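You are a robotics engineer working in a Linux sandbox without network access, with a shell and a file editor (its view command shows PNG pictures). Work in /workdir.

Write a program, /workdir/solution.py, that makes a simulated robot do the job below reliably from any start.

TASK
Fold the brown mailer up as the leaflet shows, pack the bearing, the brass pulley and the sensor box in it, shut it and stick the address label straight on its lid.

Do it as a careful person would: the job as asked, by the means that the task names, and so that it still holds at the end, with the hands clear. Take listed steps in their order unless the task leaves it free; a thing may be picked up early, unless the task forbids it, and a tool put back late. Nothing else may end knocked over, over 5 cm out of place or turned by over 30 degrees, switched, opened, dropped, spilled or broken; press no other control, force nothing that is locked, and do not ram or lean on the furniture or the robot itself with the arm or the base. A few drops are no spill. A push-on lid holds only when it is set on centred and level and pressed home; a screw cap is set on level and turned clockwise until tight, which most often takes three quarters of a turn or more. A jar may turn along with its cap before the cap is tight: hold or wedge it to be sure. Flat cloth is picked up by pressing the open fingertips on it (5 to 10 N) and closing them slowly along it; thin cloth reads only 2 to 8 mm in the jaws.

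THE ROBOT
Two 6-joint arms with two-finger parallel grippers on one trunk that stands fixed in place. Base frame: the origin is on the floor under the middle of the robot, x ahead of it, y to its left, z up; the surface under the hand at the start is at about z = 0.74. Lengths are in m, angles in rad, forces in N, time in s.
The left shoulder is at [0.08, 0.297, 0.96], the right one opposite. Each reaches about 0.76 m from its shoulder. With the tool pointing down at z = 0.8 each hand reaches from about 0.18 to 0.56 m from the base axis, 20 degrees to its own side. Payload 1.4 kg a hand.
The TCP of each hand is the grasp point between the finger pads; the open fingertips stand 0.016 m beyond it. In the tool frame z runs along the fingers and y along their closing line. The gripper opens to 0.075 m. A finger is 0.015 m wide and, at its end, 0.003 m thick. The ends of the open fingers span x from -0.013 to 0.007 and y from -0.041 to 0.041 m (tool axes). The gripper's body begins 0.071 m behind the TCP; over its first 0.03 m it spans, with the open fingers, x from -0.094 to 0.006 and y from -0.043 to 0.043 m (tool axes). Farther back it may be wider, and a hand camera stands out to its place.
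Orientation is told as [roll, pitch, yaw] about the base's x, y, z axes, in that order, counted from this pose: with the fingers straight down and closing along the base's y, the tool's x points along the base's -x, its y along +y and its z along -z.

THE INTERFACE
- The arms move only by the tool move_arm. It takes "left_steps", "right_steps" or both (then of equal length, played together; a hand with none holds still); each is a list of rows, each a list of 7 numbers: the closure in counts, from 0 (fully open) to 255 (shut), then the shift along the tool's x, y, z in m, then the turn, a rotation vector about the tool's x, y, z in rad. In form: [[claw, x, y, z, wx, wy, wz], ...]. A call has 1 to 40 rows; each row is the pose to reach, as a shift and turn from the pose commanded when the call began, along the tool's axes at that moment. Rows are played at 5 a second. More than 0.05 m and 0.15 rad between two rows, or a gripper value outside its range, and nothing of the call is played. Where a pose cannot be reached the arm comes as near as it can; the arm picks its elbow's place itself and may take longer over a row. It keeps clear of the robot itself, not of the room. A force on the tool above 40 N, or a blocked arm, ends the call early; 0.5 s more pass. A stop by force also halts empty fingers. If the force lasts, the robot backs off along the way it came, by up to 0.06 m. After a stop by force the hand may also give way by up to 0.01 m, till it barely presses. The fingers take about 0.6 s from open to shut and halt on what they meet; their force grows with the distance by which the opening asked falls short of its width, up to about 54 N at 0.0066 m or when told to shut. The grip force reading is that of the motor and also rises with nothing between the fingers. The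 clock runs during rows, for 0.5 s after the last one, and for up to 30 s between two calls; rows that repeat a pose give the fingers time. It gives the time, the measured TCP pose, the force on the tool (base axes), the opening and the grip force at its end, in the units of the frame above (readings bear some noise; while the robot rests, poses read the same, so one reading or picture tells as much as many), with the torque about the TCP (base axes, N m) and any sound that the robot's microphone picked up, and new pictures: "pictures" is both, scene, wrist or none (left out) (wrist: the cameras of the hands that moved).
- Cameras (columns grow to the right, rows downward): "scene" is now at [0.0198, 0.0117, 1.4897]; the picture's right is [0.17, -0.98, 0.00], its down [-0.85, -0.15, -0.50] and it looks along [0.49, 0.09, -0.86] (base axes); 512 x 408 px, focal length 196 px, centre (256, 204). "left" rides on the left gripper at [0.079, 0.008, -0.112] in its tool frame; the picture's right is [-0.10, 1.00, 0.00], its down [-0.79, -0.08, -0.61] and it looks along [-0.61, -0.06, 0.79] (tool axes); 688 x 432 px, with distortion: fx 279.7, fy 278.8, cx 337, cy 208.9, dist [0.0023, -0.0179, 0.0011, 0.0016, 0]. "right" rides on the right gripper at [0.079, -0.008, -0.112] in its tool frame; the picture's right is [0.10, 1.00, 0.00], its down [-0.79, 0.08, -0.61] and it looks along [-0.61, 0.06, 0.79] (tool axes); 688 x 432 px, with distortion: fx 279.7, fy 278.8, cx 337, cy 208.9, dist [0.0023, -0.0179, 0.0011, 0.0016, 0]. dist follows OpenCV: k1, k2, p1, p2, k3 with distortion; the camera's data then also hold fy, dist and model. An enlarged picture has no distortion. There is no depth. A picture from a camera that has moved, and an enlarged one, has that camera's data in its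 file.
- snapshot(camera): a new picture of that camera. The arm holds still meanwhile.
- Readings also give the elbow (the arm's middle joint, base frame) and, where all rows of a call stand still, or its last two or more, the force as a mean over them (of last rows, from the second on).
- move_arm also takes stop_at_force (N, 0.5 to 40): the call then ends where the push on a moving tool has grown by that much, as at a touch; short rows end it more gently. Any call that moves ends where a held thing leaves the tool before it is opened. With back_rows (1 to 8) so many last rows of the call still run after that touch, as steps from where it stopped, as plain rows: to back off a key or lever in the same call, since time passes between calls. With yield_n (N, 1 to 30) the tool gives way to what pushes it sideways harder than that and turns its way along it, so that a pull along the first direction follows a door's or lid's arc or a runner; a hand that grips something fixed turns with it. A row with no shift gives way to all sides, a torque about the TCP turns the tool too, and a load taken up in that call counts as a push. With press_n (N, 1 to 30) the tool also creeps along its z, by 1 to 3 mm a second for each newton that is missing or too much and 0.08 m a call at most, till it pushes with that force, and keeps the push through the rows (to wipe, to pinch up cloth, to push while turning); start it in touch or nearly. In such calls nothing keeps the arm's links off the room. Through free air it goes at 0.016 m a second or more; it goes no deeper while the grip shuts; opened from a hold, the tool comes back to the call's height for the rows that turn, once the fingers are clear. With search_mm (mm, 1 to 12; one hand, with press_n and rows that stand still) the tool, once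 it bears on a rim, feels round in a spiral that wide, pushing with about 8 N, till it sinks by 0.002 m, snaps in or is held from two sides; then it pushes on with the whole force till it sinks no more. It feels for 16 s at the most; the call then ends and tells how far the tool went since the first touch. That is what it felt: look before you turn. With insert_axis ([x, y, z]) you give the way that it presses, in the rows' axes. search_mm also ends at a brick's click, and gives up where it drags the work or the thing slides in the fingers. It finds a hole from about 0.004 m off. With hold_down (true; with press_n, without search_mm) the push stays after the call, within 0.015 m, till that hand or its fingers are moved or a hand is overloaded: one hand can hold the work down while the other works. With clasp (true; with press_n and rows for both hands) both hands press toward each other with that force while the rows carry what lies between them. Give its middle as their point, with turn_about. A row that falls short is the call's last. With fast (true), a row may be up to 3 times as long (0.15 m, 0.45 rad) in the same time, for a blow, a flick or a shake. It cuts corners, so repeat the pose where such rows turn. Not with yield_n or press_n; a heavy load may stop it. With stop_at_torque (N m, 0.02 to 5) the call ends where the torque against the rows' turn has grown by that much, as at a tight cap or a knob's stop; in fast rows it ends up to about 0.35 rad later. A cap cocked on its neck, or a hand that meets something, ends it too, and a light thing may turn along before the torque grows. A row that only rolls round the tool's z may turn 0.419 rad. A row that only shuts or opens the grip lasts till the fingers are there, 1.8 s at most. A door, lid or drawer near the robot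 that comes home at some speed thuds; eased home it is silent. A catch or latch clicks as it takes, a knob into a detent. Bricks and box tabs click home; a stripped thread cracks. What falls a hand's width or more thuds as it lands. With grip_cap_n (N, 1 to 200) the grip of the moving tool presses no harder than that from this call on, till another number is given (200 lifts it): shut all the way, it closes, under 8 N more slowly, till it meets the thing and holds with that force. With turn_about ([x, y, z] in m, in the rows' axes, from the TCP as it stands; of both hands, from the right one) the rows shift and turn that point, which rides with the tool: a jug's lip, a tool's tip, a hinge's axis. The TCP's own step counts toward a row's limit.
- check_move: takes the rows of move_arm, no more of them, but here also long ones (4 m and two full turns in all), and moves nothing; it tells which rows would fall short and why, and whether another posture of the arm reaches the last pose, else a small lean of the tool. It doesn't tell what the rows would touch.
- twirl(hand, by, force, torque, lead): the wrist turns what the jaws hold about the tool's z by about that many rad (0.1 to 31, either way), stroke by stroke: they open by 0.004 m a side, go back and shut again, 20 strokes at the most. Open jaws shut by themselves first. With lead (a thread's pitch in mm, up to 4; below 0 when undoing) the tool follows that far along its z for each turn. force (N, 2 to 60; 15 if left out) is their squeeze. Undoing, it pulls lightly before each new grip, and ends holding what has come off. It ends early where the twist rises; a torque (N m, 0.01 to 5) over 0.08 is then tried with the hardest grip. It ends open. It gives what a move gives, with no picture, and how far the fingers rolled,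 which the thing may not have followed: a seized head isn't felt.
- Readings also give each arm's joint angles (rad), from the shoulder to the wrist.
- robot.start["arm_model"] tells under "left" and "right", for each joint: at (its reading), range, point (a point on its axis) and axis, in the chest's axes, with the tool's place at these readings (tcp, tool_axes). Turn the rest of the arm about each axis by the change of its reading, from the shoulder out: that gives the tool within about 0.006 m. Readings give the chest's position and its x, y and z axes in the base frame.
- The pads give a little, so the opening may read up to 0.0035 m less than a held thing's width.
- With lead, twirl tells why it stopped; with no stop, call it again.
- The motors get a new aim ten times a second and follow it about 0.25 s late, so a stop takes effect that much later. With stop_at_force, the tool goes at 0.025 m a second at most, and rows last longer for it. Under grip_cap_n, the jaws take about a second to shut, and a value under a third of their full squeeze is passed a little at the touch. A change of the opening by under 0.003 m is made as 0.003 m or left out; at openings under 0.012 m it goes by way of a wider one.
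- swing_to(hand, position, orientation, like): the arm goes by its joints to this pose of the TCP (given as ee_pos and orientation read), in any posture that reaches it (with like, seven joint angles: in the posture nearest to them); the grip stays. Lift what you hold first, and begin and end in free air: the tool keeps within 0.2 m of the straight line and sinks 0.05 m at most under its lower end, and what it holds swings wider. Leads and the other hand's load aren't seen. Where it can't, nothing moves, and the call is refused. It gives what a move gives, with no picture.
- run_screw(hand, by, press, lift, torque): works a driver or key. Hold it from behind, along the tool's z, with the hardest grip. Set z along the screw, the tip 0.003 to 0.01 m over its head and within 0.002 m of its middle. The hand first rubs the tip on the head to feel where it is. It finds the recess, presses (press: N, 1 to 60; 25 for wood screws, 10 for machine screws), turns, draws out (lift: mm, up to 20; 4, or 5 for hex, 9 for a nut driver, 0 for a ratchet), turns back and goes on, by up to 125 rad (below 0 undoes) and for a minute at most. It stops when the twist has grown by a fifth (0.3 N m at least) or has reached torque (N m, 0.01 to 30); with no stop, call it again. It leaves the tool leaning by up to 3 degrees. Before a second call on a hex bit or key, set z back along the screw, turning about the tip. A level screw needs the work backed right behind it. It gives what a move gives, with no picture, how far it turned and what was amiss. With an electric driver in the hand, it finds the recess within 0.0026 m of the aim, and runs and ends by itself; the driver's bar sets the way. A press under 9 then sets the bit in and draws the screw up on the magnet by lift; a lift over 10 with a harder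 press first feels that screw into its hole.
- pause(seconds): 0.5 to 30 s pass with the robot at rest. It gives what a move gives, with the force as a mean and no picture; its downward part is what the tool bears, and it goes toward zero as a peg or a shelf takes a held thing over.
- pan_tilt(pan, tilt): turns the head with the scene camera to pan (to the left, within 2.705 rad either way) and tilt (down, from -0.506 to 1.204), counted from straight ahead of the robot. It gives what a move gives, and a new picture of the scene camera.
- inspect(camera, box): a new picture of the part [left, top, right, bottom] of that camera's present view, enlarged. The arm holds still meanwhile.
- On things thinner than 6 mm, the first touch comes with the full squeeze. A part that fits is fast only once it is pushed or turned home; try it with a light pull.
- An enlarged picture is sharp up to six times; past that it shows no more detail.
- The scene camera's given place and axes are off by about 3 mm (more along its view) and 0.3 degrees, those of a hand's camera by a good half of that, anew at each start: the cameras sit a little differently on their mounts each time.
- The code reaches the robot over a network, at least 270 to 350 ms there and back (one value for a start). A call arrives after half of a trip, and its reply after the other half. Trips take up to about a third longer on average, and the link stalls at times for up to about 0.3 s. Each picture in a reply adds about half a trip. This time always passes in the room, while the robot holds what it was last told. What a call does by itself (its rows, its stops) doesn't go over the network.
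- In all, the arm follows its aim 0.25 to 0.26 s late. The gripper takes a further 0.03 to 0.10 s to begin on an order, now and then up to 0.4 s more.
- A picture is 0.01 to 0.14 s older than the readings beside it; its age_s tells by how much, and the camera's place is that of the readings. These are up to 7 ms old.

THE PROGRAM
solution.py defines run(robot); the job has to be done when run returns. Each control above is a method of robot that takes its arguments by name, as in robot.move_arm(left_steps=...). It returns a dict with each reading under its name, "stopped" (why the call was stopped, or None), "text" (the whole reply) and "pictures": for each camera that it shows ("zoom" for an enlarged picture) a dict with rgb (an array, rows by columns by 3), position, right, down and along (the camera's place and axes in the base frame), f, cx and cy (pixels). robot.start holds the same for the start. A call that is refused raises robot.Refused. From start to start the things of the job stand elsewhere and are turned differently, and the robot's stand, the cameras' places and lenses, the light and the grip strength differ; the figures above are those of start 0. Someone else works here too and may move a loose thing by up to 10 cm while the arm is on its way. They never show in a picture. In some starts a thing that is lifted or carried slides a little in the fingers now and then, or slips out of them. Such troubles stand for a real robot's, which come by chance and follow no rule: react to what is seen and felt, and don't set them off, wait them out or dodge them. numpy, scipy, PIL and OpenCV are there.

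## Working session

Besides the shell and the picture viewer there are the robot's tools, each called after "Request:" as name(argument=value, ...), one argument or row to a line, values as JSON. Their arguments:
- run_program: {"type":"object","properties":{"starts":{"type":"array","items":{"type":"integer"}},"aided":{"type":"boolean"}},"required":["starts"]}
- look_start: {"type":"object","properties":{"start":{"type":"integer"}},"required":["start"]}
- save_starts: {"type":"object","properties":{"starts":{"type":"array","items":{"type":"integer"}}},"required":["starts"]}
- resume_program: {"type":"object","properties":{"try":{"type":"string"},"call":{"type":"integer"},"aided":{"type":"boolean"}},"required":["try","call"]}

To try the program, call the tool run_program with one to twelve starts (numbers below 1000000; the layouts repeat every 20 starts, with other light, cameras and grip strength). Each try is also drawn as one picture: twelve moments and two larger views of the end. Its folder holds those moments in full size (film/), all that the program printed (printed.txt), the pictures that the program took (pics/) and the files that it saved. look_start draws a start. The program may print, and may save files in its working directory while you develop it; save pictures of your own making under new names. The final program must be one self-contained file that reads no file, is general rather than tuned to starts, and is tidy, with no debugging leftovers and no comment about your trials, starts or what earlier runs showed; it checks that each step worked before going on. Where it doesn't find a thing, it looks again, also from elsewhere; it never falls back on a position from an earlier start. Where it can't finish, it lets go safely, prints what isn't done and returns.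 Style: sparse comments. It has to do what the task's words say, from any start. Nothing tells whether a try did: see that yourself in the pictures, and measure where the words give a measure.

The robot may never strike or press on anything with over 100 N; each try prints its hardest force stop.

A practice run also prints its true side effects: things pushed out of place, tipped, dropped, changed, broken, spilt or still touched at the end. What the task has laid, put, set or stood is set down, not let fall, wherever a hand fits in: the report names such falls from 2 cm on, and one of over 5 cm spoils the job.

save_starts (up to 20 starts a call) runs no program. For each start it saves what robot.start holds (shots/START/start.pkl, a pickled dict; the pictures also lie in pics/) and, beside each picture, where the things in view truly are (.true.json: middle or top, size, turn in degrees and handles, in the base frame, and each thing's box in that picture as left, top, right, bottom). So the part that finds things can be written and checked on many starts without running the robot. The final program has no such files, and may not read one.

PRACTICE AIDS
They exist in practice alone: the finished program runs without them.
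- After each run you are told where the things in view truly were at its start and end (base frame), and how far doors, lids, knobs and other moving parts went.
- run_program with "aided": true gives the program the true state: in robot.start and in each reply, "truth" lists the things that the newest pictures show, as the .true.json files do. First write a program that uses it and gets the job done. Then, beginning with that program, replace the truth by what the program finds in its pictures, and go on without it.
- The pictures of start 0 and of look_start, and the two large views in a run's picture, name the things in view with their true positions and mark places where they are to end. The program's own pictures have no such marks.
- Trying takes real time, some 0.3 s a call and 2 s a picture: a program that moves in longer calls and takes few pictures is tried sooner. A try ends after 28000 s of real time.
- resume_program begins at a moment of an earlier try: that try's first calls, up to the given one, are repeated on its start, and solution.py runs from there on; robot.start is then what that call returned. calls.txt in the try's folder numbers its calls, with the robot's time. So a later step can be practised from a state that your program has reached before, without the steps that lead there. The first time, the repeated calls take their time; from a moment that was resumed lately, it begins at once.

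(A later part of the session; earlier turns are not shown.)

```bash
cd /workdir && cat src/e_job.py
```

```text
# ---------------------------------------------------------------- the job

STANDING = {'front': 76, 'back': 86}
FORMED = {'front': 90, 'back': 89, 'front ear': 90, 'back ear': 90, 'outer': 90, 'top': 90, 'inner': 90}
SURE = {'bearing': 0.7, 'pulley': 0.62, 'sensor box': 0.68, 'label': 0.75}


class Job(Folder):
    def __init__(self, robot):
        super().__init__(Arms(robot), None)
        self.robot, self.cal = robot, Calibration(self.arms)
        self.folds, self.things = {}, {}

    def travel(self, ends, height=0.11, **options):
        solids = self.solids(*SHAPES) + self.standing() if self.things else []
        self.arms.go({h: route(h, self.arms.aim[h], a, height, solids) + [a] for h, a in ends.items()}, 0.047, 0.143, **options)
        self.arms.reseat(*ends)

    def solids(self, *but):
        label = self.things['label']
        return [self.leaflet, Solid(label.at(0, 31), label.yaw, (60, 70), 0, 76)] + [
            self.things[name] for name in SHAPES if name in self.things and name not in but]

    # ---- looking

    def look(self, *free):
        """Finds the mailer again; gives the share of its outline that was seen."""
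        view = self.eye.zoom(self.box.at(0, 30, 20), 0.24)
        box = search_mailer(view, self.box, self.folds, 0.11, 30)
        folds = scan_folds(view, box, self.folds, free)
        if any(abs(folds[name] - self.folds.get(name, 0)) > 15 for name in free):
            box = search_mailer(view, self.box, folds, 0.11, 30)
            folds = scan_folds(view, box, folds, free)
        box, folds, seen = fit_mailer(view, box, folds, free)
        self.note_look(box, folds, seen, free)
        if seen > 0.25:
            self.box, self.folds = box, folds
        return seen

    def seek(self, view, name, centre, reach, packed=False):
        turning = name not in ('bearing', 'pulley')
        place = spot(view, name, centre, reach, 0.002, np.arange(0, 360, 10 if turning else 360) * DEG, packed)[1]
        score, place = spot(view, name, place.centre, 0.008, 0.0007, place.yaw + (np.arange(-7, 8) * DEG if turning else np.zeros(1)), packed)
        return score, Part(name, place.centre, place.yaw) if name in SHAPES else place

    def find(self, *names):
        """Searches the table for these things."""
        best = dict.fromkeys(names, (0, None))
        for name in self.things.keys() & names:
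            centre = self.things[name].centre
            score, place = self.seek(self.eye.zoom(centre, 0.1), name, centre, 0.02)
            best[name] = score + 0.2, place
        for x, y, radius in ((0.45, 0.24, 0.29), (0.45, -0.26, 0.29), (0.33, 0.25, 0.2), (0.6, 0.25, 0.2), (0.45, 0, 0.2)):
            missing = [name for name in names if best[name][0] < SURE[name] + 0.06]
            if missing:
                view = self.eye.zoom(np.array([x, y, TABLE]), radius)
            for name in missing:
                best[name] = max(best[name], self.seek(view, name, np.array([x, y]), radius), key=lambda b: b[0])
        for name, (score, place) in best.items():
            self.note_thing(name, score, place)
            if score < SURE[name]:
                raise Failed(f'the {name} cannot be found')
            self.things[name] = place

    def survey(self):
        self.travel(PARK, 0.2)
        self.eye = Eye(self.robot)
        wide = self.eye.wide
        self.find_mailer()
        foot = find_leaflet(wide)
        self.leaflet = Solid(foot.at(0, 40), foot.yaw, (195, 40), 0, 300)
        self.front = table_edge(wide, np.array([0.42, 0, TABLE]), -X)[0]
        self.left = table_edge(wide, np.array([0.42, 0.3, TABLE]), Y)[1]
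        self.find(*SURE)

    def calibrate(self, poses):
        """Shows the flat blank to both hand cameras."""
        A = self.arms
        x, y = np.clip(self.box.at(0, 50)[:2], (0.33, -0.1), (0.41, 0.1))
        for dx, dy, z, yaw, lean in poses:
            aims = {h: Aim([x + dx, y + dy * s, TABLE + z], tool(-yaw * DEG * s, Y * s, lean * DEG), OPEN) for h, s in SIDE.items()}
            A.go({h: [a] for h, a in aims.items()}, 0.045, pictures='wrist')
            for h in HANDS:
                self.cal.add(h, View(A.reply['pictures'][h]), self.box)
                A.aim[h] = Aim(*A.pose(h), OPEN)

    def measure_arms(self):
        self.calibrate([(0, 0.10, 0.13, 20, 9), (0, 0.13, 0.12, 70, 0), (-0.03, 0.11, 0.15, 45, 9)])
        if min(map(self.cal.count, HANDS)) < 2:
            self.travel(PARK)
            self.look()
            self.calibrate([(0.02, 0.10, 0.15, 30, 0), (-0.03, 0.14, 0.13, 60, 9), (-0.04, 0.09, 0.12, 5, 9)])
        if min(map(self.cal.count, HANDS)) < 2:
            raise Failed('the hand cameras do not see the flat mailer')

    # ---- making room

    def choose_places(self):
        """Where the mailer is to lie for each run of steps, and what that leaves of the table."""
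        F, fixed = Folder, self.solids(*SHAPES)
        sides = {h: [(F.ears, h), (F.upright, h), (F.side_top, h), (F.side_wall, h), (F.side_down, h)] for h in HANDS}
        self.walls = Rehearsal({}, 0.075, (F.front_wall, 'right'), (F.front_over, 'right'), (F.back_wall, 'right'))
        runs = {'walls': (self.walls, 0.36, 0.03, (0, -8, 8, 16, 24)),
                'right': (Rehearsal(STANDING, 0.085, (F.steady, 'left'), *sides['right']), 0.405, 0.03, (0,)),
                'left': (Rehearsal(STANDING, 0.085, (F.hold_side, 'right'), *sides['left']), 0.405, -0.01, (0,))}
        self.places, self.space = {}, {}
        for name, (run, *near) in runs.items():
            self.places[name], self.space[name] = run.best_place(*near, fixed, self.front, self.arms)
        self.places['lid'] = Box((0.41, 0.015), -90 * DEG)
        goal = self.places['walls'].at(*MIDDLE)
        self.pivot = max((goal + d for d in grid(0.08, 0.01).reshape(-1, 3) if (goal + d)[0] > self.front + 0.1),
                         key=lambda p: min(SWEEP + 0.01, *(s.beside(p) for s in fixed)) - np.linalg.norm(p - goal) / 10)
        path = self.blank_path(wrap(self.places['walls'].yaw - self.box.yaw), True)
        self.busy = np.vstack([moved(self.places[name], runs[name][0].cloud) for name in runs]
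                              + [moved(box, rim_points({})) for box in path])

    def packing_room(self, name, parts):
        """The room for taking this part as packing needs it, with those that are packed later still there."""
        box, part, order = self.places['lid'], parts[name], list(PACKING)
        solids = [parts[other] for other in order[order.index(name) + 1:] if other in parts] + self.solids(*SHAPES)
        space = part.best_grip(solids + [Solid(box.at(0, 15), box.yaw, (140, 75), 0, 260)], PACKING[name][:1])[0]
        return min(space, part.centre[1] - box.centre[1] - 0.2, part.distance(self.busy) - 0.015)

    def parking_spot(self, name, grip, stay):
        """A part's place out of the way, and the grip's yaw there."""
        others, options = self.solids(name), []
        for x, y in itertools.product(np.arange(max(0.3, self.front + 0.05), 0.57, 0.02), np.arange(0.3, min(self.left - 0.055, 0.47), 0.02)):
            part = Part(name, (x, y))
            free = min(min(s.beside(part.centre) for s in others) - 0.06, part.distance(self.busy) - 0.015)
            options.append((min(free, 0.025) - abs(x - {'bearing': 0.38, 'pulley': 0.44, 'sensor box': 0.5}[name]) / 15 - y / 25, x, y))
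        best = (-np.inf, None, None)
        for _, x, y in sorted(options, reverse=True)[:25]:
            yaws = np.array([0, 20, -20, 45, -45, 90, -90, 180, 160, 200]) * DEG
            space, yaw = max((min(0.012, room('left', Part(name, (x, y)).grip(yaw, *grip[1:]), others)) - k / 1e4, yaw) for k, yaw in enumerate(yaws))
            parts = {**stay, name: Part(name, (x, y), yaw)}
            best = max(best, (min([space] + [self.packing_room(n, parts) for n in parts]), parts[name], yaw), key=lambda b: b[0])
            if best[0] > 0.009:
                break
        return best[1:]

    def fetch(self, name, leans, askew=False):
        """Takes the part with the left hand and lifts it; gives the grip."""
        A, h = self.arms, 'left'
        for _ in range(6):
            part = self.things[name]
            space, (yaw, *grip) = part.best_grip(self.solids(name) + self.standing(), leans, askew)
            self.travel({h: part.grip(yaw, *grip, 0.055), 'right': PARK['right']}, 0.055)
            A.settle(h, within=0.003, tries=1)
            score, seen = self.seek(self.cal.correct(h, View(self.robot.snapshot(camera=h)['pictures'][h])), name, part.centre, 0.03)
            self.note_thing(name, score, seen, 'space %.0f grip %s' % (space * 1000, np.round([yaw / DEG, *grip], 2)))
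            turned = 0 if part.round else wrap(seen.yaw - part.yaw, np.pi)
            if score > 0.45 and np.linalg.norm(seen.centre - part.centre) < 0.018 and abs(turned) < 0.2:
                a = seen.grip(yaw + turned, *grip)
                A.go({h: [a.but(Z * 0.032)]})
                A.settle(h, tries=1)
                A.go({h: [a]}, step=0.012)
                A.settle(h, tries=1)
                A.go({h: [a.but(gap=0)] * 7}, grip_cap_n=40 if part.round else 25)
                self.note('shut', h)
                A.go({h: [a.but(Z * 0.036, gap=0)]}, step=0.012)
                A.settle(h, within=0.003)
                self.note('lifted', h)
                if self.holds(part):
                    return (yaw, *grip)
                A.go({h: [a.but(Z * 0.004, gap=0)] + [a.but(Z * 0.004)] * 3 + [a.but(Z * 0.06)]}, step=0.015)
            self.travel({h: PARK[h]})
            self.find(name)
        raise Failed(f'the {name} cannot be picked up')

    def holds(self, part):
        return -0.008 < self.arms.gap('left') - part.width < 0.004

    def standing(self):
        box, lid = Solid(self.box.centre, self.box.yaw, (90, 55), 0, 57), Solid(self.box.at(0, 53), self.box.yaw, (122, 4), 0, 210)
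        return [] if self.folds.get('back', 0) < 45 else [box] if self.folds.get('lid', 0) > 60 else [box, lid]

    def park(self, name, stay):
        """Sets a part aside where packing can take it."""
        A, h = self.arms, 'left'
        grip = self.fetch(name, (15, 0, 28, 42, 52, -12, -25), True)
        part, yaw = self.parking_spot(name, grip, stay)

        def at(z, gap=0):
            return part.grip(yaw, *grip[1:3], gap, z * MM)

        self.travel({h: at(36)}, 0.04, resume=0)
        A.settle(h, within=0.003, tries=1)
        held, wide = self.holds(part), min(OPEN, part.width + 0.02)
        self.note('parked %s %s' % (np.round(part.centre[:2], 2), held), h)
        A.go({h: [at(z) for z in (25, 14, 8, 4, 0, -3, -6, -6)] + [at(-3, wide)] * 4 + [at(20, wide), at(55, wide)]})
        self.things[name] = part

    def clear_table(self):
        for _ in range(4):
            parts = {name: self.things[name] for name in PACKING}
            stay = {name: part for name, part in parts.items() if self.packing_room(name, parts) > 0.004}
            if len(stay) == len(parts):
                return
            while len(stay) < len(parts):
                name = max((n for n in parts if n not in stay), key=lambda n: min(0.008, parts[n].best_grip(self.solids(n), (15, 42, -25))[0]) + parts[n].centre[1] / 100)
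                self.park(name, stay)
                stay[name] = self.things[name]
            self.travel(PARK)
            self.find(*PACKING)
            if all(np.linalg.norm(self.things[name].centre - stay[name].centre) < 0.015 for name in stay):
                return

    def blank_path(self, turn, last):
        """Places of the blank as it is turned by this much, and taken to where it is folded if that is the last turn."""
        goal = self.places['walls']
        stops = [self.box]
        if abs(turn) > 20 * DEG or not last:
            stops += [Box(self.pivot - Box((0, 0), yaw).at(*MIDDLE), yaw) for yaw in self.box.yaw + turn * np.array([0.1, 0.9 if last else 1])]
        stops += [Box(goal.centre, self.box.yaw + turn)] if last else []
        path = [self.box]
        for a, b in zip(stops, stops[1:]):
            far = np.linalg.norm(b.at(*MIDDLE) - a.at(*MIDDLE)) + 0.16 * abs(b.yaw - a.yaw)
            path += [between(a, b, t) for t in span(0, 1, 0.06 / (far + 1e-6))[1:]]
        return path

    def best_slide(self):
        """The room, the cage and the path for the next slide of the blank; a large turn may be made in parts."""
        turn, best = wrap(self.places['walls'].yaw - self.box.yaw), (-np.inf, None, None)
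        for part in [turn] + [np.sign(turn) * a * DEG for a in (95, 70, 45, 20, 0) if a * DEG < abs(turn) - 0.2]:
            path = self.blank_path(part, part == turn)
            if best[0] < 0.008 and (abs(part) > 0.3 or part == turn or np.linalg.norm(self.pivot - self.box.at(*MIDDLE)) > 0.05):
                best = max(best, (*best_cage(path, self.solids(), self.front), path), key=lambda b: b[0])
        return best

    def slide_blank(self):
        """Cages the blank between two fingertips and slides it toward its place."""
        A, (score, cage, path) = self.arms, self.best_slide()
        if cage is None:
            raise Failed('the flat mailer cannot be slid into place')
        self.note('cage %.0f turn %.0f of %.0f %s' % (score * 1000, (path[-1].yaw - path[0].yaw) / DEG, wrap(self.places['walls'].yaw - self.box.yaw) / DEG, [(c[0][0][:2], c[1]) for c in cage.values()]))

        rise = dict.fromkeys(HANDS, 0.0)

        def tip(h, box, out=0.0, push=(0, 0, 0)):
            (at, outward), pose = cage[h]
            return fingertip(h, box.at(*at + out * outward), *pose).but(Z * rise[h] * (1 - 0.6 * path.index(box) / len(path)), push=push)

        def squeeze(h, box):
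            return 1.5 * unit(tip(OTHER[h], box).p - tip(h, box).p) - 3 * Z

        above = {h: tip(h, path[0], 20) for h in HANDS}
        self.travel({h: a.but(Z * 0.025) for h, a in above.items()})
        A.settle(*HANDS, within=0.002)
        A.go({h: [a.but(Z * z * MM) for z in (15, 10, 6, 3, 0, -3)] + [a.but(push=-Z * f) for f in (2, 3.5, 3.5)] for h, a in above.items()})
        self.note('landed', *HANDS)
        rise = {h: np.clip(A.pose(h)[0][2] - a.p[2], -0.008, 0.008) for h, a in above.items()}
        A.go({h: [tip(h, path[0], out, squeeze(h, path[0]) - 1.5 * path[0].R @ cage[h][0][1]) for out in (17, 10, 4, 0, 0)] for h in HANDS})
        self.note('seated', *HANDS)
        ways = {h: [tip(h, b, 0, squeeze(h, b) + 1.8 * units(tip(h, b).p - tip(h, a).p)) for a, b in zip(path, path[1:])] for h in HANDS}
        if A.go({h: way + way[-1:] for h, way in ways.items()}, step=0.018, resume=0):
            self.note('slid', *HANDS)
            A.go({h: [A.aim[h].but(0.8 * np.clip(A.aim[h].p - A.pose(h)[0], -0.015, 0.015) * (1, 1, 0))] * 2 for h in HANDS}, resume=0)
            self.note('trimmed', *HANDS)
        out = {h: MM * path[-1].R @ cage[h][0][1] for h in HANDS}
        ends = {h: A.aim[h].but(p=A.pose(h)[0], push=0 * Z) for h in HANDS}
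        A.go({h: [a.but(out[h] * k + Z * z * MM) for k, z in ((4, -2), (10, 2), (14, 6), (16, 14), (16, 40))] for h, a in ends.items()})
        self.box = path[-1]

    def find_mailer(self):
        """Searches the whole table for the flat blank."""
        self.box = search_mailer(self.eye.zoom(np.array([0.42, 0, TABLE]), 0.6), Box((0.42, 0), 0), {}, 0.3, 180)
        if self.look() < 0.4:
            raise Failed('the flat mailer cannot be found')

    def in_place(self, slack):
        goal = self.places['walls']
        if np.linalg.norm(self.box.centre - goal.centre) > 0.035 or abs(wrap(self.box.yaw - goal.yaw)) > 10 * DEG:
            return False
        space = min(self.walls.clearance(self.box, self.solids(), self.front), self.walls.freedom(self.box, self.arms))
        self.note('space %.0f' % (space * 1000))
        return space > min(0.008, self.space['walls'] - 0.003) - slack * MM

    def place_blank(self):
        for attempt in range(7):
            self.travel(PARK)
            if self.look() < 0.4:
                self.find_mailer()
            if self.in_place(attempt):
                return
            self.slide_blank()
        raise Failed('the flat mailer cannot be slid into place')

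    def refine_arms(self):
        self.calibrate([(-0.02, 0.10, 0.07, 5, 9), (-0.04, 0.13, 0.05, 50, 22), (0.02, 0.14, 0.06, 80, 8)])

    # ---- folding

    def stand_aside(self, *hands):
        self.arms.go({h: self.clear(h, 0.02) + [self.aside(h)] for h in hands})
        self.arms.reseat(*hands)

    def raise_front(self):
        h = 'right'
        self.stand_aside(*HANDS)
        for _ in range(5):
            if self.look('front', 'right front ear') < 0.4 or self.folds['front'] < 12 and not self.in_place(8):
                self.folds = {}
                self.place_blank()
                self.travel({h: self.aside(h) for h in HANDS})
                continue
            if self.folds['front'] > 55:
                self.folds['front'] = 74
                return
            if self.folds['front'] < 12:
                self.front_wall(h)
                self.folds.update({'front': 25, 'right front ear': 28})
            else:
                self.front_over(h)
                self.folds['front'] = 74
            self.arms.go({h: [self.aside(h)]})
        raise Failed('the front wall does not stay up')

    def raise_back(self):
        for _ in range(2):
            self.back_wall('right')
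            self.folds.update({'back': 86, 'right wing': 30})
            self.stand_aside(*HANDS)
            self.look('back', 'lid', 'right wing')
            if self.folds['back'] > 65:
                return
        raise Failed('the back wall does not stay up')

    def fold_ears(self, h):
        self.ears(h)
        self.folds.update({f'{h} front ear': 88, f'{h} back ear': 88})
        self.stand_aside(h)
        if f'{OTHER[h]} outer' not in self.folds:
            self.look('back', 'lid', f'{h} wing')
            self.upright(h)
            self.stand_aside(h)
        self.look('back', 'lid', f'{h} wing')

    def fold_side(self, h):
        for thrust in (4, 5.5, 7, 5):
            self.side_top(h, thrust)
            self.folds.update({f'{h} top': 55, f'{h} inner': 25})
            self.look(f'{h} top')
            if self.folds[f'{h} top'] > 30:
                break
        self.side_wall(h)
        self.side_down(h)
        self.folds.update({f'{h} outer': 90, f'{h} top': 90, f'{h} inner': 90})

    def take_front(self):
        self.steady('left', self.places['right'])
        self.folds['front'] = 88
        self.look('back', 'lid')

    def change_hands(self):
        self.let_go('left')
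        self.look('back', 'lid')
        self.hold_side('right', self.places['left'])
        self.look('back', 'lid')

    def set_for_packing(self):
        self.stand_aside('left')
        self.hold_side('right', self.places['lid'])
        self.let_go('right')
        self.folds.update(FORMED)
        self.look('back', 'lid', 'left outer', 'right outer')

    # ---- packing

    def stow(self, name):
        """Takes the held part into the mailer and sets it down there."""
        A, h, part = self.arms, 'left', self.things[name]
        lean, entry, *path, end = PACKING[name]

        def at(place, z, gap=0):
            return Part(name, self.box.at(*place)).grip(self.box.yaw + np.pi / 2, lean, 0, gap, CARD + z * MM)

        self.travel({h: at((-215, entry[1] - 18), 34)}, 0.04, resume=0)
        self.note('beside', h)
        if not self.holds(part):
            return
        A.go({h: [at((-170, entry[1] - 18), 74), at((entry[0] - 20, entry[1] - 14), 74), at(entry, 66)]}, step=0.025, resume=0)
        A.settle(h)
        self.note('over', h)
        if self.holds(part):
            A.go({h: [at(entry, 12)]}, step=0.012)
            A.settle(h)
            A.go({h: [at(place, 12) for place in (*path, end, end)]}, step=0.008)
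            self.note('there', h)
            A.go({h: [at(end, z) for z in (7, 3, 0, -3, -5, -5)]})
            self.note('down', h)
            wide = part.width + 0.008
            way = [at(end, -4, wide)] * 4 + [at(end, 14, wide), at((end[0] * 0.7, end[1] - 14), 40, wide), at((end[0] * 0.6, min(end[1], 0) - 30), 80, wide)]
            A.go({h: way}, step=0.015)

    def packed(self, name):
        score, place = self.seek(self.eye.zoom(self.box.at(0, 0, 20), 0.12), name, self.box.centre, 0.07, True)
        self.note_thing(name, score, place, 'at %s' % np.round((place.centre - self.box.centre) @ self.box.R / MM)[:2])
        return score > 0.4

    def pack(self, name):
        for _ in range(4):
            self.fetch(name, PACKING[name][:1])
            self.stow(name)
            self.travel({'left': PARK['left']}, 0.07)
            self.look('lid')
            if self.packed(name):
                del self.things[name]
                return
            self.find(name)
        raise Failed(f'the {name} cannot be packed')

    # ---- the lid and the label

    def fold_wings(self):
        self.travel({h: self.aside(h) for h in HANDS})
        self.hold_lid('left')
        self.note('lid held', 'left')
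        for _ in range(3):
            self.first_wing('right')
            self.folds.update({'right wing': 85, 'lid': 0})
            self.look('right wing')
            if self.folds['right wing'] > 45:
                break
        self.last_wing('left')

    def lid_angle(self, h):
        """Looks at the lid from the side with a hand camera."""
        a = self.aim(h, (170, -10, 85), (90, 30, 0), 75)
        self.arms.go({h: [a.but(Z * 0.05), a, a]}, pictures='wrist')
        view = self.cal.correct(h, View(self.arms.reply['pictures'][h]))
        folds = scan_folds(view, self.box, self.folds, ['lid'])
        box, folds, seen = fit_mailer(view, self.box, folds, ['lid'])
        self.note_look(box, folds, seen, ['lid'])
        return folds['lid']

    def close_lid(self):
        self.shut('right')
        self.folds.update({'lid': 90, 'flap': 90, 'left wing': 90, 'right wing': 90})
        self.stand_aside('right')
        self.look()
        if self.lid_angle('right') < 86:
            self.stand_aside('right')
            self.press_lid('right')
            self.stand_aside('right')
            self.look()
            self.lid_angle('right')

    def take_label(self):
        A, h, label = self.arms, 'right', self.things['label']
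        solids = self.standing() + [self.leaflet, Solid(label.at(0, 47), label.yaw, (60, 54), 0, 75)]

        def at(slope, back=0.0):
            a = on_label(label.at(0, -28, 74.5), label.v, slope, 28)
            return a.but(-a.R[:, 2] * back)

        slope = max(range(10, 46, 5), key=lambda t: min(0.006, room(h, at(t), solids), room(h, at(t, 0.035), solids)) - abs(t - 20) / 1e4)
        self.note('slope %d room %.0f' % (slope, 1000 * room(h, at(slope, 0.035), solids)))
        self.travel({h: at(slope, 0.035)}, 0.1)
        A.settle(h)
        A.go({h: [at(slope)]}, step=0.012, pictures='wrist')
        A.settle(h)
        self.note('at label', h)
        held = at(slope).but(gap=0)
        A.go({h: [held] * 6}, grip_cap_n=20)
        A.go({h: [held.but(Z * 0.015)]}, step=0.005)
        A.go({h: [held.but(Z * 0.06 - label.v * 0.02)]}, step=0.01, pictures='wrist')
        self.note('label up', h)

    def lay_label(self):
        A, h, o, way = self.arms, 'right', 'left', self.box.v
        far = self.box.at(18, 41, 54)

        def at(slope, gap=0, back=0):
            a = on_label(far + 0.069 * (np.sin(slope * DEG) * Z - np.cos(slope * DEG) * way) - way * back * MM, way, 24, gap)
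            return a.but(-a.R[:, 1] * gap * MM / 2)

        self.travel({h: at(29).but(Z * 0.04)}, 0.12)
        A.go({h: [at(29).but(Z * 0.014)]}, pictures='wrist')
        A.settle(h)
        self.eye.zoom(self.box.at(0, 0, 54), 0.1)
        A.go({h: [at(29), at(20), at(12), at(12)]}, step=0.005)
        self.note('label down', h)
        pin = self.aim(o, (-18, 22, 54), (90, 33, -5))
        A.go({o: [self.aside(o)] + [pin.but(Z * z * MM) for z in (60, 22, 11, 7, 3.5, 0)] + [pin.but(push=-Z * f) for f in (1, 2, 4, 10)]})
        A.go({h: [at(12, 12)] * 4 + [at(12, 12, 40)]}, step=0.005)
        self.note('label free', h, o)
        A.go({h: [at(12, 12, 45).but(self.box.u * 0.13 + Z * 0.03)]})
        self.travel({h: PARK[h].but(gap=0.012)})
        self.eye.zoom(self.box.at(0, 0, 54), 0.1)

    def rub_label(self):
        h, way = 'left', []
        for u, vs in ((-18, (22, 0, -16, -30)), (-1, (-30, -10, 12, 34)), (-35, (34, 12, -10, -30))):
            for v in vs:
                a = self.aim(h, (u, v, 54), (90, 30, -5))
                way += [a.but(Z * 0.012), a.but(Z * 0.003), a.but(push=-Z * 3), a.but(push=-Z * 6), a, a.but(Z * 0.012)]
        self.arms.go({h: self.clear(h, 0.012) + way})
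        self.travel(PARK)
        self.look()
        score, place = self.seek(self.eye.zoom(self.box.at(0, 0, 54), 0.12), 'stuck label', self.box.centre, 0.06)
        self.note_thing('stuck label', score, place, 'at %s askew %.1f' % (np.round((place.centre - self.box.centre) @ self.box.R / MM)[:2], wrap(place.yaw - self.box.yaw) / DEG))
```

```bash
cd /workdir && cat src/d_pack.py src/x_dbg.py
```

```text
# ---------------------------------------------------------------- room for the hands

FINGER = ((-4, 6, 2.5, 0), (-15, 6, 4.5, 13), (-27, 6, 6.5, 26), (-45, 7, 13, 43), (-63, 8, 20, 60), (-94, 9, 25, 72))
JAWS = np.array([(x, s * t, -z) for *ends, t, z in FINGER for x in (*ends, sum(ends) / 2) for s in (-1, 1)]) * MM
BODY = np.array([(x, y, z) for x in (68, 97) for y in (-14, 14) for z in (114, 142)] + [(x, 0, 125) for x in (20, 45)]
                + [(x, y, 98) for x in (-94, -44, 6) for y in (-43, 43)]
                + [(-44 + r * c, r * s, z) for r, z in ((29, 130), (45, 170), (45, 215)) for c, s in map(polar, range(0, 360, 45))]) * [MM, MM, -MM]
PARK = {h: Aim([0.25, 0.5 * SIDE[h], 0.99], DOWN, OPEN) for h in HANDS}


def hull(a):
    """Points on the hand."""
    return a.p + np.vstack([JAWS + np.sign(JAWS) * Y * a.gap / 2, BODY]) @ a.R.T


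class Solid(Box):
    """An upright thing with a rounded rectangle for its foot; sizes are in mm."""

    def __init__(self, centre, yaw, half, radius, top):
        super().__init__(centre, yaw)
        self.half, self.radius, self.top = np.array(half) * MM, radius * MM, top * MM

    def beside(self, P):
        q = abs((P - self.centre) @ self.R)[..., :2] - self.half
        return np.linalg.norm(np.maximum(q, 0), axis=-1) + np.minimum(q.max(-1), 0) - self.radius

    def distance(self, P):
        return np.maximum(self.beside(P), P[..., 2] - TABLE - self.top).min()


TRUNK = [Solid((0, 0), 0, (152, 430), 0, 155)] + [Solid(shoulder(h), 0, (0, 0), 65, 300) for h in HANDS]


def room(h, a, solids):
    """How much room the hand has at this aim, from the things round it, the robot and the ends of its reach."""
    P = hull(a)
    return min([(inverse(h, a.p, a.R)[1] - 0.06) / 10, P[-len(BODY):, 2].min() - TABLE - 0.005] + [s.distance(P) for s in TRUNK + solids])


def route(h, start, end, height, solids):
    """Aims that lift the hand to this height, or higher where things are in the way, and take it by its joints over the end."""
    def raised(a, height):
        return a.but(Z * max(0, TABLE + height - hull(a)[:, 2].min()), push=0 * Z, twist=0 * Z)

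    def across(height):
        a, b = (inverse(h, raised(c, height).p, c.R)[0] for c in (start, end))
        return [raised(Aim(*forward(h, a + (b - a) * t)[:2], end.gap), height) for t in (0.2, 0.4, 0.6, 0.8)]

    def space(height):
        return min([0.01] + [s.distance(hull(a)) for a in across(height) for s in solids]) - height / 50

    height = max(height + np.array([0, 0.025, 0.05, 0.09]), key=space)
    return [start.but(push=0 * Z, twist=0 * Z), raised(start, height)] + across(height) + [raised(end, height)]


def moved(box, P):
    """Carries points from a mailer at the origin to this one."""
    return box.centre + (P - TABLE * Z) @ box.R.T


def rim_points(folds):
    shapes = outlines(Box((0, 0), 0), folds)
    return np.vstack([a + (np.roll(a, -1, 0) - a) * t for a in shapes for t in (0, 1 / 3, 2 / 3)])


class Rehearsal:
    """Stands in for the arms and notes their aims, to choose a place for the mailer before the steps are taken."""

    def __init__(self, folds, edge, *steps):
        self.aim, self.aims, self.edge = {}, {}, edge
        folder = Folder(self, Box((0, 0), 0))
        self.aim = {h: folder.aside(h) for h in HANDS}
        for step, h in steps:
            step(folder, h)
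        self.cloud = np.vstack([rim_points(folds)] + [hull(a) for a in self.aims.values()])

    def go(self, ways, **options):
        for h, way in ways.items():
            self.aims.update({(h, *np.round(a.p / 0.025), *np.round(rotvec(a.R) / 0.25), *np.round(a.push / 8)): a for a in way})
            self.aim[h] = way[-1]
        self.clicked = True

    def pose(self, h):
        return self.aim[h].p, self.aim[h].R

    def gap(self, h):
        return self.aim[h].gap

    def settle(self, *hands, **options):
        pass

    def clearance(self, box, solids, front):
        """The room that the mailer and the hands have from the things round them and from the table's edge."""
        P = moved(box, self.cloud)
        return min([box.centre[0] - front - self.edge] + [s.distance(P) for s in TRUNK + solids])

    def freedom(self, box, arms):
        """The room that the commands have from the robot's body and from the ends of its reach."""
        aims = [(key[0], a.but(p=moved(box, a.p), R=box.R @ a.R, push=box.R @ a.push, twist=box.R @ a.twist)) for key, a in self.aims.items()]
        near = np.vstack([hull(Aim(*arms.command(h, a), a.gap)) for h, a in aims if a.push.any()])
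        return min([inverse(h, a.p, a.R)[1] / 10 for h, a in aims] + [s.distance(near) for s in TRUNK])

    def best_place(self, x, y, turns, solids, front, arms):
        """The place nearest to x, y that leaves enough room, and that room."""
        best = (-np.inf, None, None)
        shifts = itertools.product(np.arange(-0.06, 0.051, 0.01), np.arange(-0.06, 0.17, 0.02), turns)
        for cost, dx, dy, turn in sorted((np.hypot(dx, dy / 2) / 20 + abs(turn) / 1e4, dx, dy, turn) for dx, dy, turn in shifts):
            box = Box((x + dx, y + dy), (turn - 90) * DEG)
            if 0.018 - cost > best[0] and (space := min(0.018, self.clearance(box, solids, front))) - cost > best[0]:
                space = min(space, self.freedom(box, arms))
                best = max(best, (space - cost, box, space), key=lambda b: b[0])
        return best[1:]


# ---------------------------------------------------------------- sliding the flat blank

NOTCHES = [(np.array([s * u, v, 0]), np.r_[polar(way), 0] * (s, 1, 0), np.cos(cone * DEG)) for s in (-1, 1)  # place, way out, width
           for u, v, way, cone in ((138, 58, 45, 40), (138, -58, -45, 40), (79, 206, 35, 30))]
MIDDLE, SWEEP = (0, 41), 0.222


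def between(a, b, t):
    """The blank part of the way from one place to another."""
    turned = Box((0, 0), a.yaw + (b.yaw - a.yaw) * t)
    return Box(a.at(*MIDDLE) * (1 - t) + b.at(*MIDDLE) * t - turned.at(*MIDDLE), turned.yaw)


def fingertip(h, p, yaw, lean):
    """The aim for a shut fingertip on the table; yaw and lean count from the line to the shoulder."""
    az = np.arctan2(*(p - shoulder(h))[1::-1])
    R = tool(az + yaw * DEG * SIDE[h], -heading(az) + 0.6 * Y * SIDE[h], lean * DEG)
    return Aim(p + Z * MM * (max(4 * R[2, 0], -6 * R[2, 0]) + 2.5 * abs(R[2, 1])), R, 0)


def glide(h, a, way):
    """Near 1 where a fingertip slides freely this way, 0 where friction makes the soft arm dig it in."""
    p, _, points, axes = forward(h, inverse(h, a.p, a.R)[0])
    J = np.cross(axes, p - points)
    give = J.T @ (J[:, 2] / STIFFNESS)
    return 1 - give @ units(way) / give[2]


def best_cage(path, solids, front):
    """Two opposite notches of the blank for the fingertips, and how to hold the hands, along these places."""
    @functools.cache
    def holds(h, k):
        at, out, _ = NOTCHES[k]
        tips, options = [path[0].at(*at + 20 * out)] + [box.at(*at) for box in path], []
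        for pose in itertools.product((-40, 0, 40, 80), (-8, 0, 10, 22, 34)):
            aims = [fingertip(h, p, *pose) for p in tips]
            free = min(glide(h, a, b.p - a.p) for a, b in zip(aims[1:], aims[2:]))
            space = min(0.02, (free - 0.25) / 15, min(p[0] for p in tips) - front - 0.01)
            if space > -0.01:
                space = min(space, *(room(h, a, solids) for a in aims))
            options.append((space - abs(pose[1] - 5) / 1e4 - abs(pose[0]) / 1e5, pose, np.array([hull(a) for a in aims])))
        return sorted(options, key=lambda o: -o[0])[:4]

    best = (-np.inf, None)
    for i, j in itertools.permutations(range(len(NOTCHES)), 2):
        line = unit(NOTCHES[i][0] - NOTCHES[j][0])
        opposed = min(line @ NOTCHES[i][1] - NOTCHES[i][2], -line @ NOTCHES[j][1] - NOTCHES[j][2])
        if opposed > 0 and min(box.R[1] @ line for box in path) > 0.2:
            for a, b in itertools.product(holds('left', i), holds('right', j)):
                apart = np.linalg.norm(a[2][:, :, None] - b[2][:, None], axis=-1).min()
                score = min(a[0], b[0], (apart - 0.04) / 2) + opposed / 100 + (a[0] + b[0]) / 10
                best = max(best, (score, {'left': (NOTCHES[i][:2], a[1]), 'right': (NOTCHES[j][:2], b[1])}), key=lambda c: c[0])
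    return best


# ---------------------------------------------------------------- the parts

SHAPES = {'bearing': ((0, 0), 23.5, 18), 'pulley': ((0, 0), 21, 26), 'sensor box': ((39, 22), 0, 26)}
PACKING = {'bearing': (42, (16, 8), (30, 16), (35, 20), (35, 29)),  # the hand's lean, then the way in the mailer
           'pulley': (23, (-4, -16), (6, -24), (33, -24), (35, -17)),
           'sensor box': (36, (-27, 0), (-27, 2))}


class Part(Solid):
    def __init__(self, name, centre, yaw=0.0):
        super().__init__(centre, yaw, *SHAPES[name])
        self.name, self.width, self.round = name, 2 * (self.half[1] + self.radius), not self.half[0]

    def grip(self, yaw, lean, roll, gap, above=0.0):
        """The aim for jaws round the part, leaning toward the camera and rolled to one side."""
        R = tool(yaw, -heading(yaw), lean * DEG) @ rot(X * roll * DEG)
        p = self.centre + R @ [2 * MM, 0, 9 * MM]
        p[2] = TABLE + above + (0.004 if self.round else 0.011) + 0.006 * abs(np.sin(lean * DEG)) + abs(roll) * 0.0003
        return Aim(p, R, gap)

    def best_grip(self, solids, leans, askew=False):
        """The room that the left hand has at best, with the yaw, lean, roll and opening for it."""
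        turns = range(0, 360, 15) if self.round else [t + k for t in (0, 180) for k in ((0, -28, 28) if askew else (0,))]
        rolls = (0, -14, 14) if askew and not self.round else (0,)
        options = []
        for turn, lean, roll, gap in itertools.product(turns, leans, rolls, (OPEN, self.width + 0.014)):
            grip, skew = (self.yaw + turn * DEG, lean, roll, gap), (not self.round and turn % 180 > 0) + (roll != 0)
            if gap == OPEN or not skew:
                space = min(room('left', self.grip(*grip, z), solids) for z in (0, 0.06))
                options.append((min(space, 0.012) + gap / 4 - abs(lean - leans[0]) / 2e4 - skew / 400 + np.cos(grip[0]) / 1e3, space, grip))
        return max(options)[1:]


def on_label(at, way, slope, gap):
    """The aim for jaws that hold the label's near end by its faces, sloping down that way and a little askew."""
    across, along = np.cross(Z, way), np.cos(slope * DEG) * way - np.sin(slope * DEG) * Z
    y, z = np.cross(across, along), polar(-30) @ (along, across)
    return Aim(at, np.column_stack([np.cross(y, z), y, z]), gap * MM)


import sys, time, pickle, glob, os, traceback
sys.stdout = open('log.txt', 'w', buffering=1)
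np.set_printoptions(linewidth=200, suppress=True)
T0 = time.time()
DBG = {'truth': {}}
TNAME = {'bearing': 'bearing', 'pulley': 'brass pulley', 'sensor box': 'sensor box', 'label': 'address label', 'stuck label': 'address label'}


def angles(r):
    ab = lambda n: ''.join(w[0] for w in n.replace('brown mailer ', '').split()) if n != 'brown mailer lid' else 'lid'
    o = ' '.join('%s=%s' % (ab(t['name']), round(t['now'], 1) if 0.25 < abs(t['now']) < 5 else round(t['now'])) for t in sorted(r.get('truth', []), key=lambda t: t['name']) if 'now' in t and abs(t['now']) > 1.9)
    return o


def truepose(r):
    T = {t['name'].replace('brown mailer ', ''): t for t in r.get('truth', [])}
    if 'brown mailer' in T:
        m = T['brown mailer']; a0 = m['yaw'] * DEG
        d = [wrap(np.arctan2(t['axis'][1], t['axis'][0]) - a0, np.pi / 2) for t in r['truth'] if 'axis' in t and abs(t['axis'][2]) < 0.05]
        d = [x for x in d if abs(x) < 0.03]
        return Box(m['centre'], a0 + (np.mean(d) if d else 0))
    a, b = T.get('left outer wall'), T.get('right outer wall')
    if a and b and abs(a['now'] - b['now']) < 5:
        d = np.subtract(b['centre'], a['centre']); return Box(np.add(a['centre'], b['centre']) / 2, np.arctan2(d[1], d[0]))


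class Counted:
    def __init__(self, robot):
        self.r, self.n, self.last, self.seen = robot, 0, robot.start, robot.start
        self.start, self.Refused = robot.start, robot.Refused

    def __getattr__(self, name):
        def call(**k):
            self.n += 1
            self.last = getattr(self.r, name)(**k)
            if self.last.get('pictures'): self.seen = self.last
            return self.last
        return call


def I(v): return ' '.join('%d' % round(x) for x in v)


def note(F, tag, *hands, look=None):
    A = F.arms
    if not isinstance(A, Arms): return
    o = '%3d [%.0f] %s:' % (A.robot.n, A.reply['time_s'], tag)
    for h in hands:
        p, R = A.pose(h); a = A.aim[h]; M = F.axes(h)
        o += ' %s(%s) e(%s) g%.0f F(%s)' % (h[0], I(M.T @ (p - F.box.centre) * 1000), I(M.T @ (p - a.p) * 1000), A.gap(h) * 1000, I(M.T @ A.force(h)))
    if 'click' in A.reply['text']: o += ' CLICK'
    if look is not None and PEEK and any(k in tag for k in PEEK):
        F.eye.zoom(F.box.centre + F.axes(hands[0]) @ [look[0] * 0.5, look[1] * 0.5, 30] * MM, 0.13); o += ' ' + angles(A.robot.last)
    print(o)


def note_look(F, box, folds, seen, free):
    t = truepose(F.robot.seen)
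    e = '' if t is None else 'err(%s %.1f)' % (I((box.centre - t.centre)[:2] * 1000), wrap(box.yaw - t.yaw) / DEG)
    print('%3d look (%s %.0f) seen %.2f %s %s | %s' % (F.robot.n, I(box.centre[:2] * 1000), box.yaw / DEG, seen, e, ' '.join('%s=%.0f' % (k, folds[k]) for k in free), angles(F.robot.seen)))


def note_thing(F, name, score, place, more=''):
    for t in F.robot.seen.get('truth', []): DBG['truth'][t['name']] = t
    t = DBG['truth'].get(TNAME[name])
    e = '' if t is None or place is None else 'err(%s%s) tilt %s' % (I((place.centre - t['centre'])[:2] * 1000), ' %.0f' % (wrap(place.yaw - t['yaw'] * DEG) / DEG) if name in ('label', 'sensor box', 'stuck label') else '', t['tilt'])
    print('%3d %s %.2f (%s) %s %s' % (F.robot.n, name, score, I(place.centre[:2] * 1000), e, more))


Folder.note, Job.note_look, Job.note_thing = note, note_look, note_thing
PEEK = ()


class Pk(pickle.Pickler):
    def persistent_id(self, o):
        if isinstance(o, Counted): return 'ROBOT'
        return o.__name__ if isinstance(o, type) and o.__module__ == Pk.__module__ else None

    def reducer_override(self, o):
        if type(o).__module__ == Pk.__module__ and not isinstance(o, (type, Counted)) and hasattr(o, '__dict__') and not callable(o):
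            d = dict(vars(o))
            if isinstance(o, Arms): d['reply'] = None
            if isinstance(o, View): d = {k: v for k, v in d.items() if k not in ('rgb', 'warmth', 'brown')}
            return type(o).__new__, (type(o),), d
        return NotImplemented


class Upk(pickle.Unpickler):
    def persistent_load(self, name):
        return DBG['robot'] if name == 'ROBOT' else globals()[name]


def staged(robot, stages, last=None):
    if ':' in last: last = dict(k.split(':') for k in last.split(',')).get(os.getcwd().split('start')[-1])
    robot = DBG['robot'] = Counted(robot)
    key = lambda r: np.r_[r['time_s'] / 200, r['left_ee_pos'], r['right_ee_pos']]
    names = [n for n, _ in stages]; k0 = 0
    try:
        if robot.start['time_s'] > 0:
            files = sorted(glob.glob('/workdir/runs/*_%s/state_*.pkl' % os.getcwd().split('_')[-1]), reverse=True)[:120]
            d, st = min(((np.linalg.norm(s[0] - key(robot.start)), s) for s in (Upk(open(f, 'rb')).load() for f in files)), key=lambda x: round(x[0], 4))
            print('resumed', st[1], 'mismatch %.4f' % d)
            _, done, robot.n, F = st
            F.arms.reply = robot.start
            k0 = names.index(done) + 1
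        else:
            F = Job(robot)
        for name, fn in stages[k0:names.index(last) + 1 if last else None]:
            fn(F)
            if robot.last is not F.arms.reply: F.arms.reply = robot.pause(seconds=0.5)
            print('== %s: call %d sim %d real %d' % (name, robot.n, F.arms.reply['time_s'], time.time() - T0))
            with open('state_%s.pkl' % name, 'wb') as f: Pk(f).dump((key(F.arms.reply), name, robot.n, F))
    except Failed as e:
        print('FAILED', e)
    except Exception:
        print(traceback.format_exc()[-900:])
    robot.pan_tilt(pan=2.5, tilt=-0.5)


def calnote(F):
    x = F.cal.x
    print('cal', [F.cal.count(h) for h in HANDS], np.round(x[:6] / DEG, 1), np.round(x[12:18] / DEG, 1), np.round(x[24:] * 1000, 1))


def placenote(F):
    print('places', {k: I([*b.centre[:2] * 1000, b.yaw / DEG]) for k, b in F.places.items()}, 'space', I([1000 * s for s in F.space.values()]), 'pivot', I(F.pivot[:2] * 1000), 'leaflet', I([*F.leaflet.at(0, -40)[:2] * 1000, F.leaflet.yaw / DEG]), 'edges', I([F.front * 1000, F.left * 1000]))


STAGES = [('survey', Job.survey), ('cal', lambda F: (F.measure_arms(), calnote(F))), ('plan', lambda F: (F.choose_places(), placenote(F))),
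          ('clear', Job.clear_table), ('blank', Job.place_blank), ('cal2', lambda F: (F.refine_arms(), calnote(F))),
          ('front', Job.raise_front), ('back', Job.raise_back), ('take', Job.take_front), ('ears1', lambda F: F.fold_ears('right')), ('side1', lambda F: F.fold_side('right')),
          ('swap', Job.change_hands), ('ears2', lambda F: F.fold_ears('left')), ('side2', lambda F: F.fold_side('left')), ('set', Job.set_for_packing),
          ('bearing', lambda F: F.pack('bearing')), ('pulley', lambda F: F.pack('pulley')), ('sensor', lambda F: F.pack('sensor box')),
          ('wings', Job.fold_wings), ('flap', lambda F: F.flap('right')), ('shut', Job.close_lid),
          ('shove', lambda F: (F.shove(Box((0.45, 0.02), -90 * DEG)), F.look())), ('label', Job.take_label), ('lay', Job.lay_label), ('rub', Job.rub_label)]
```

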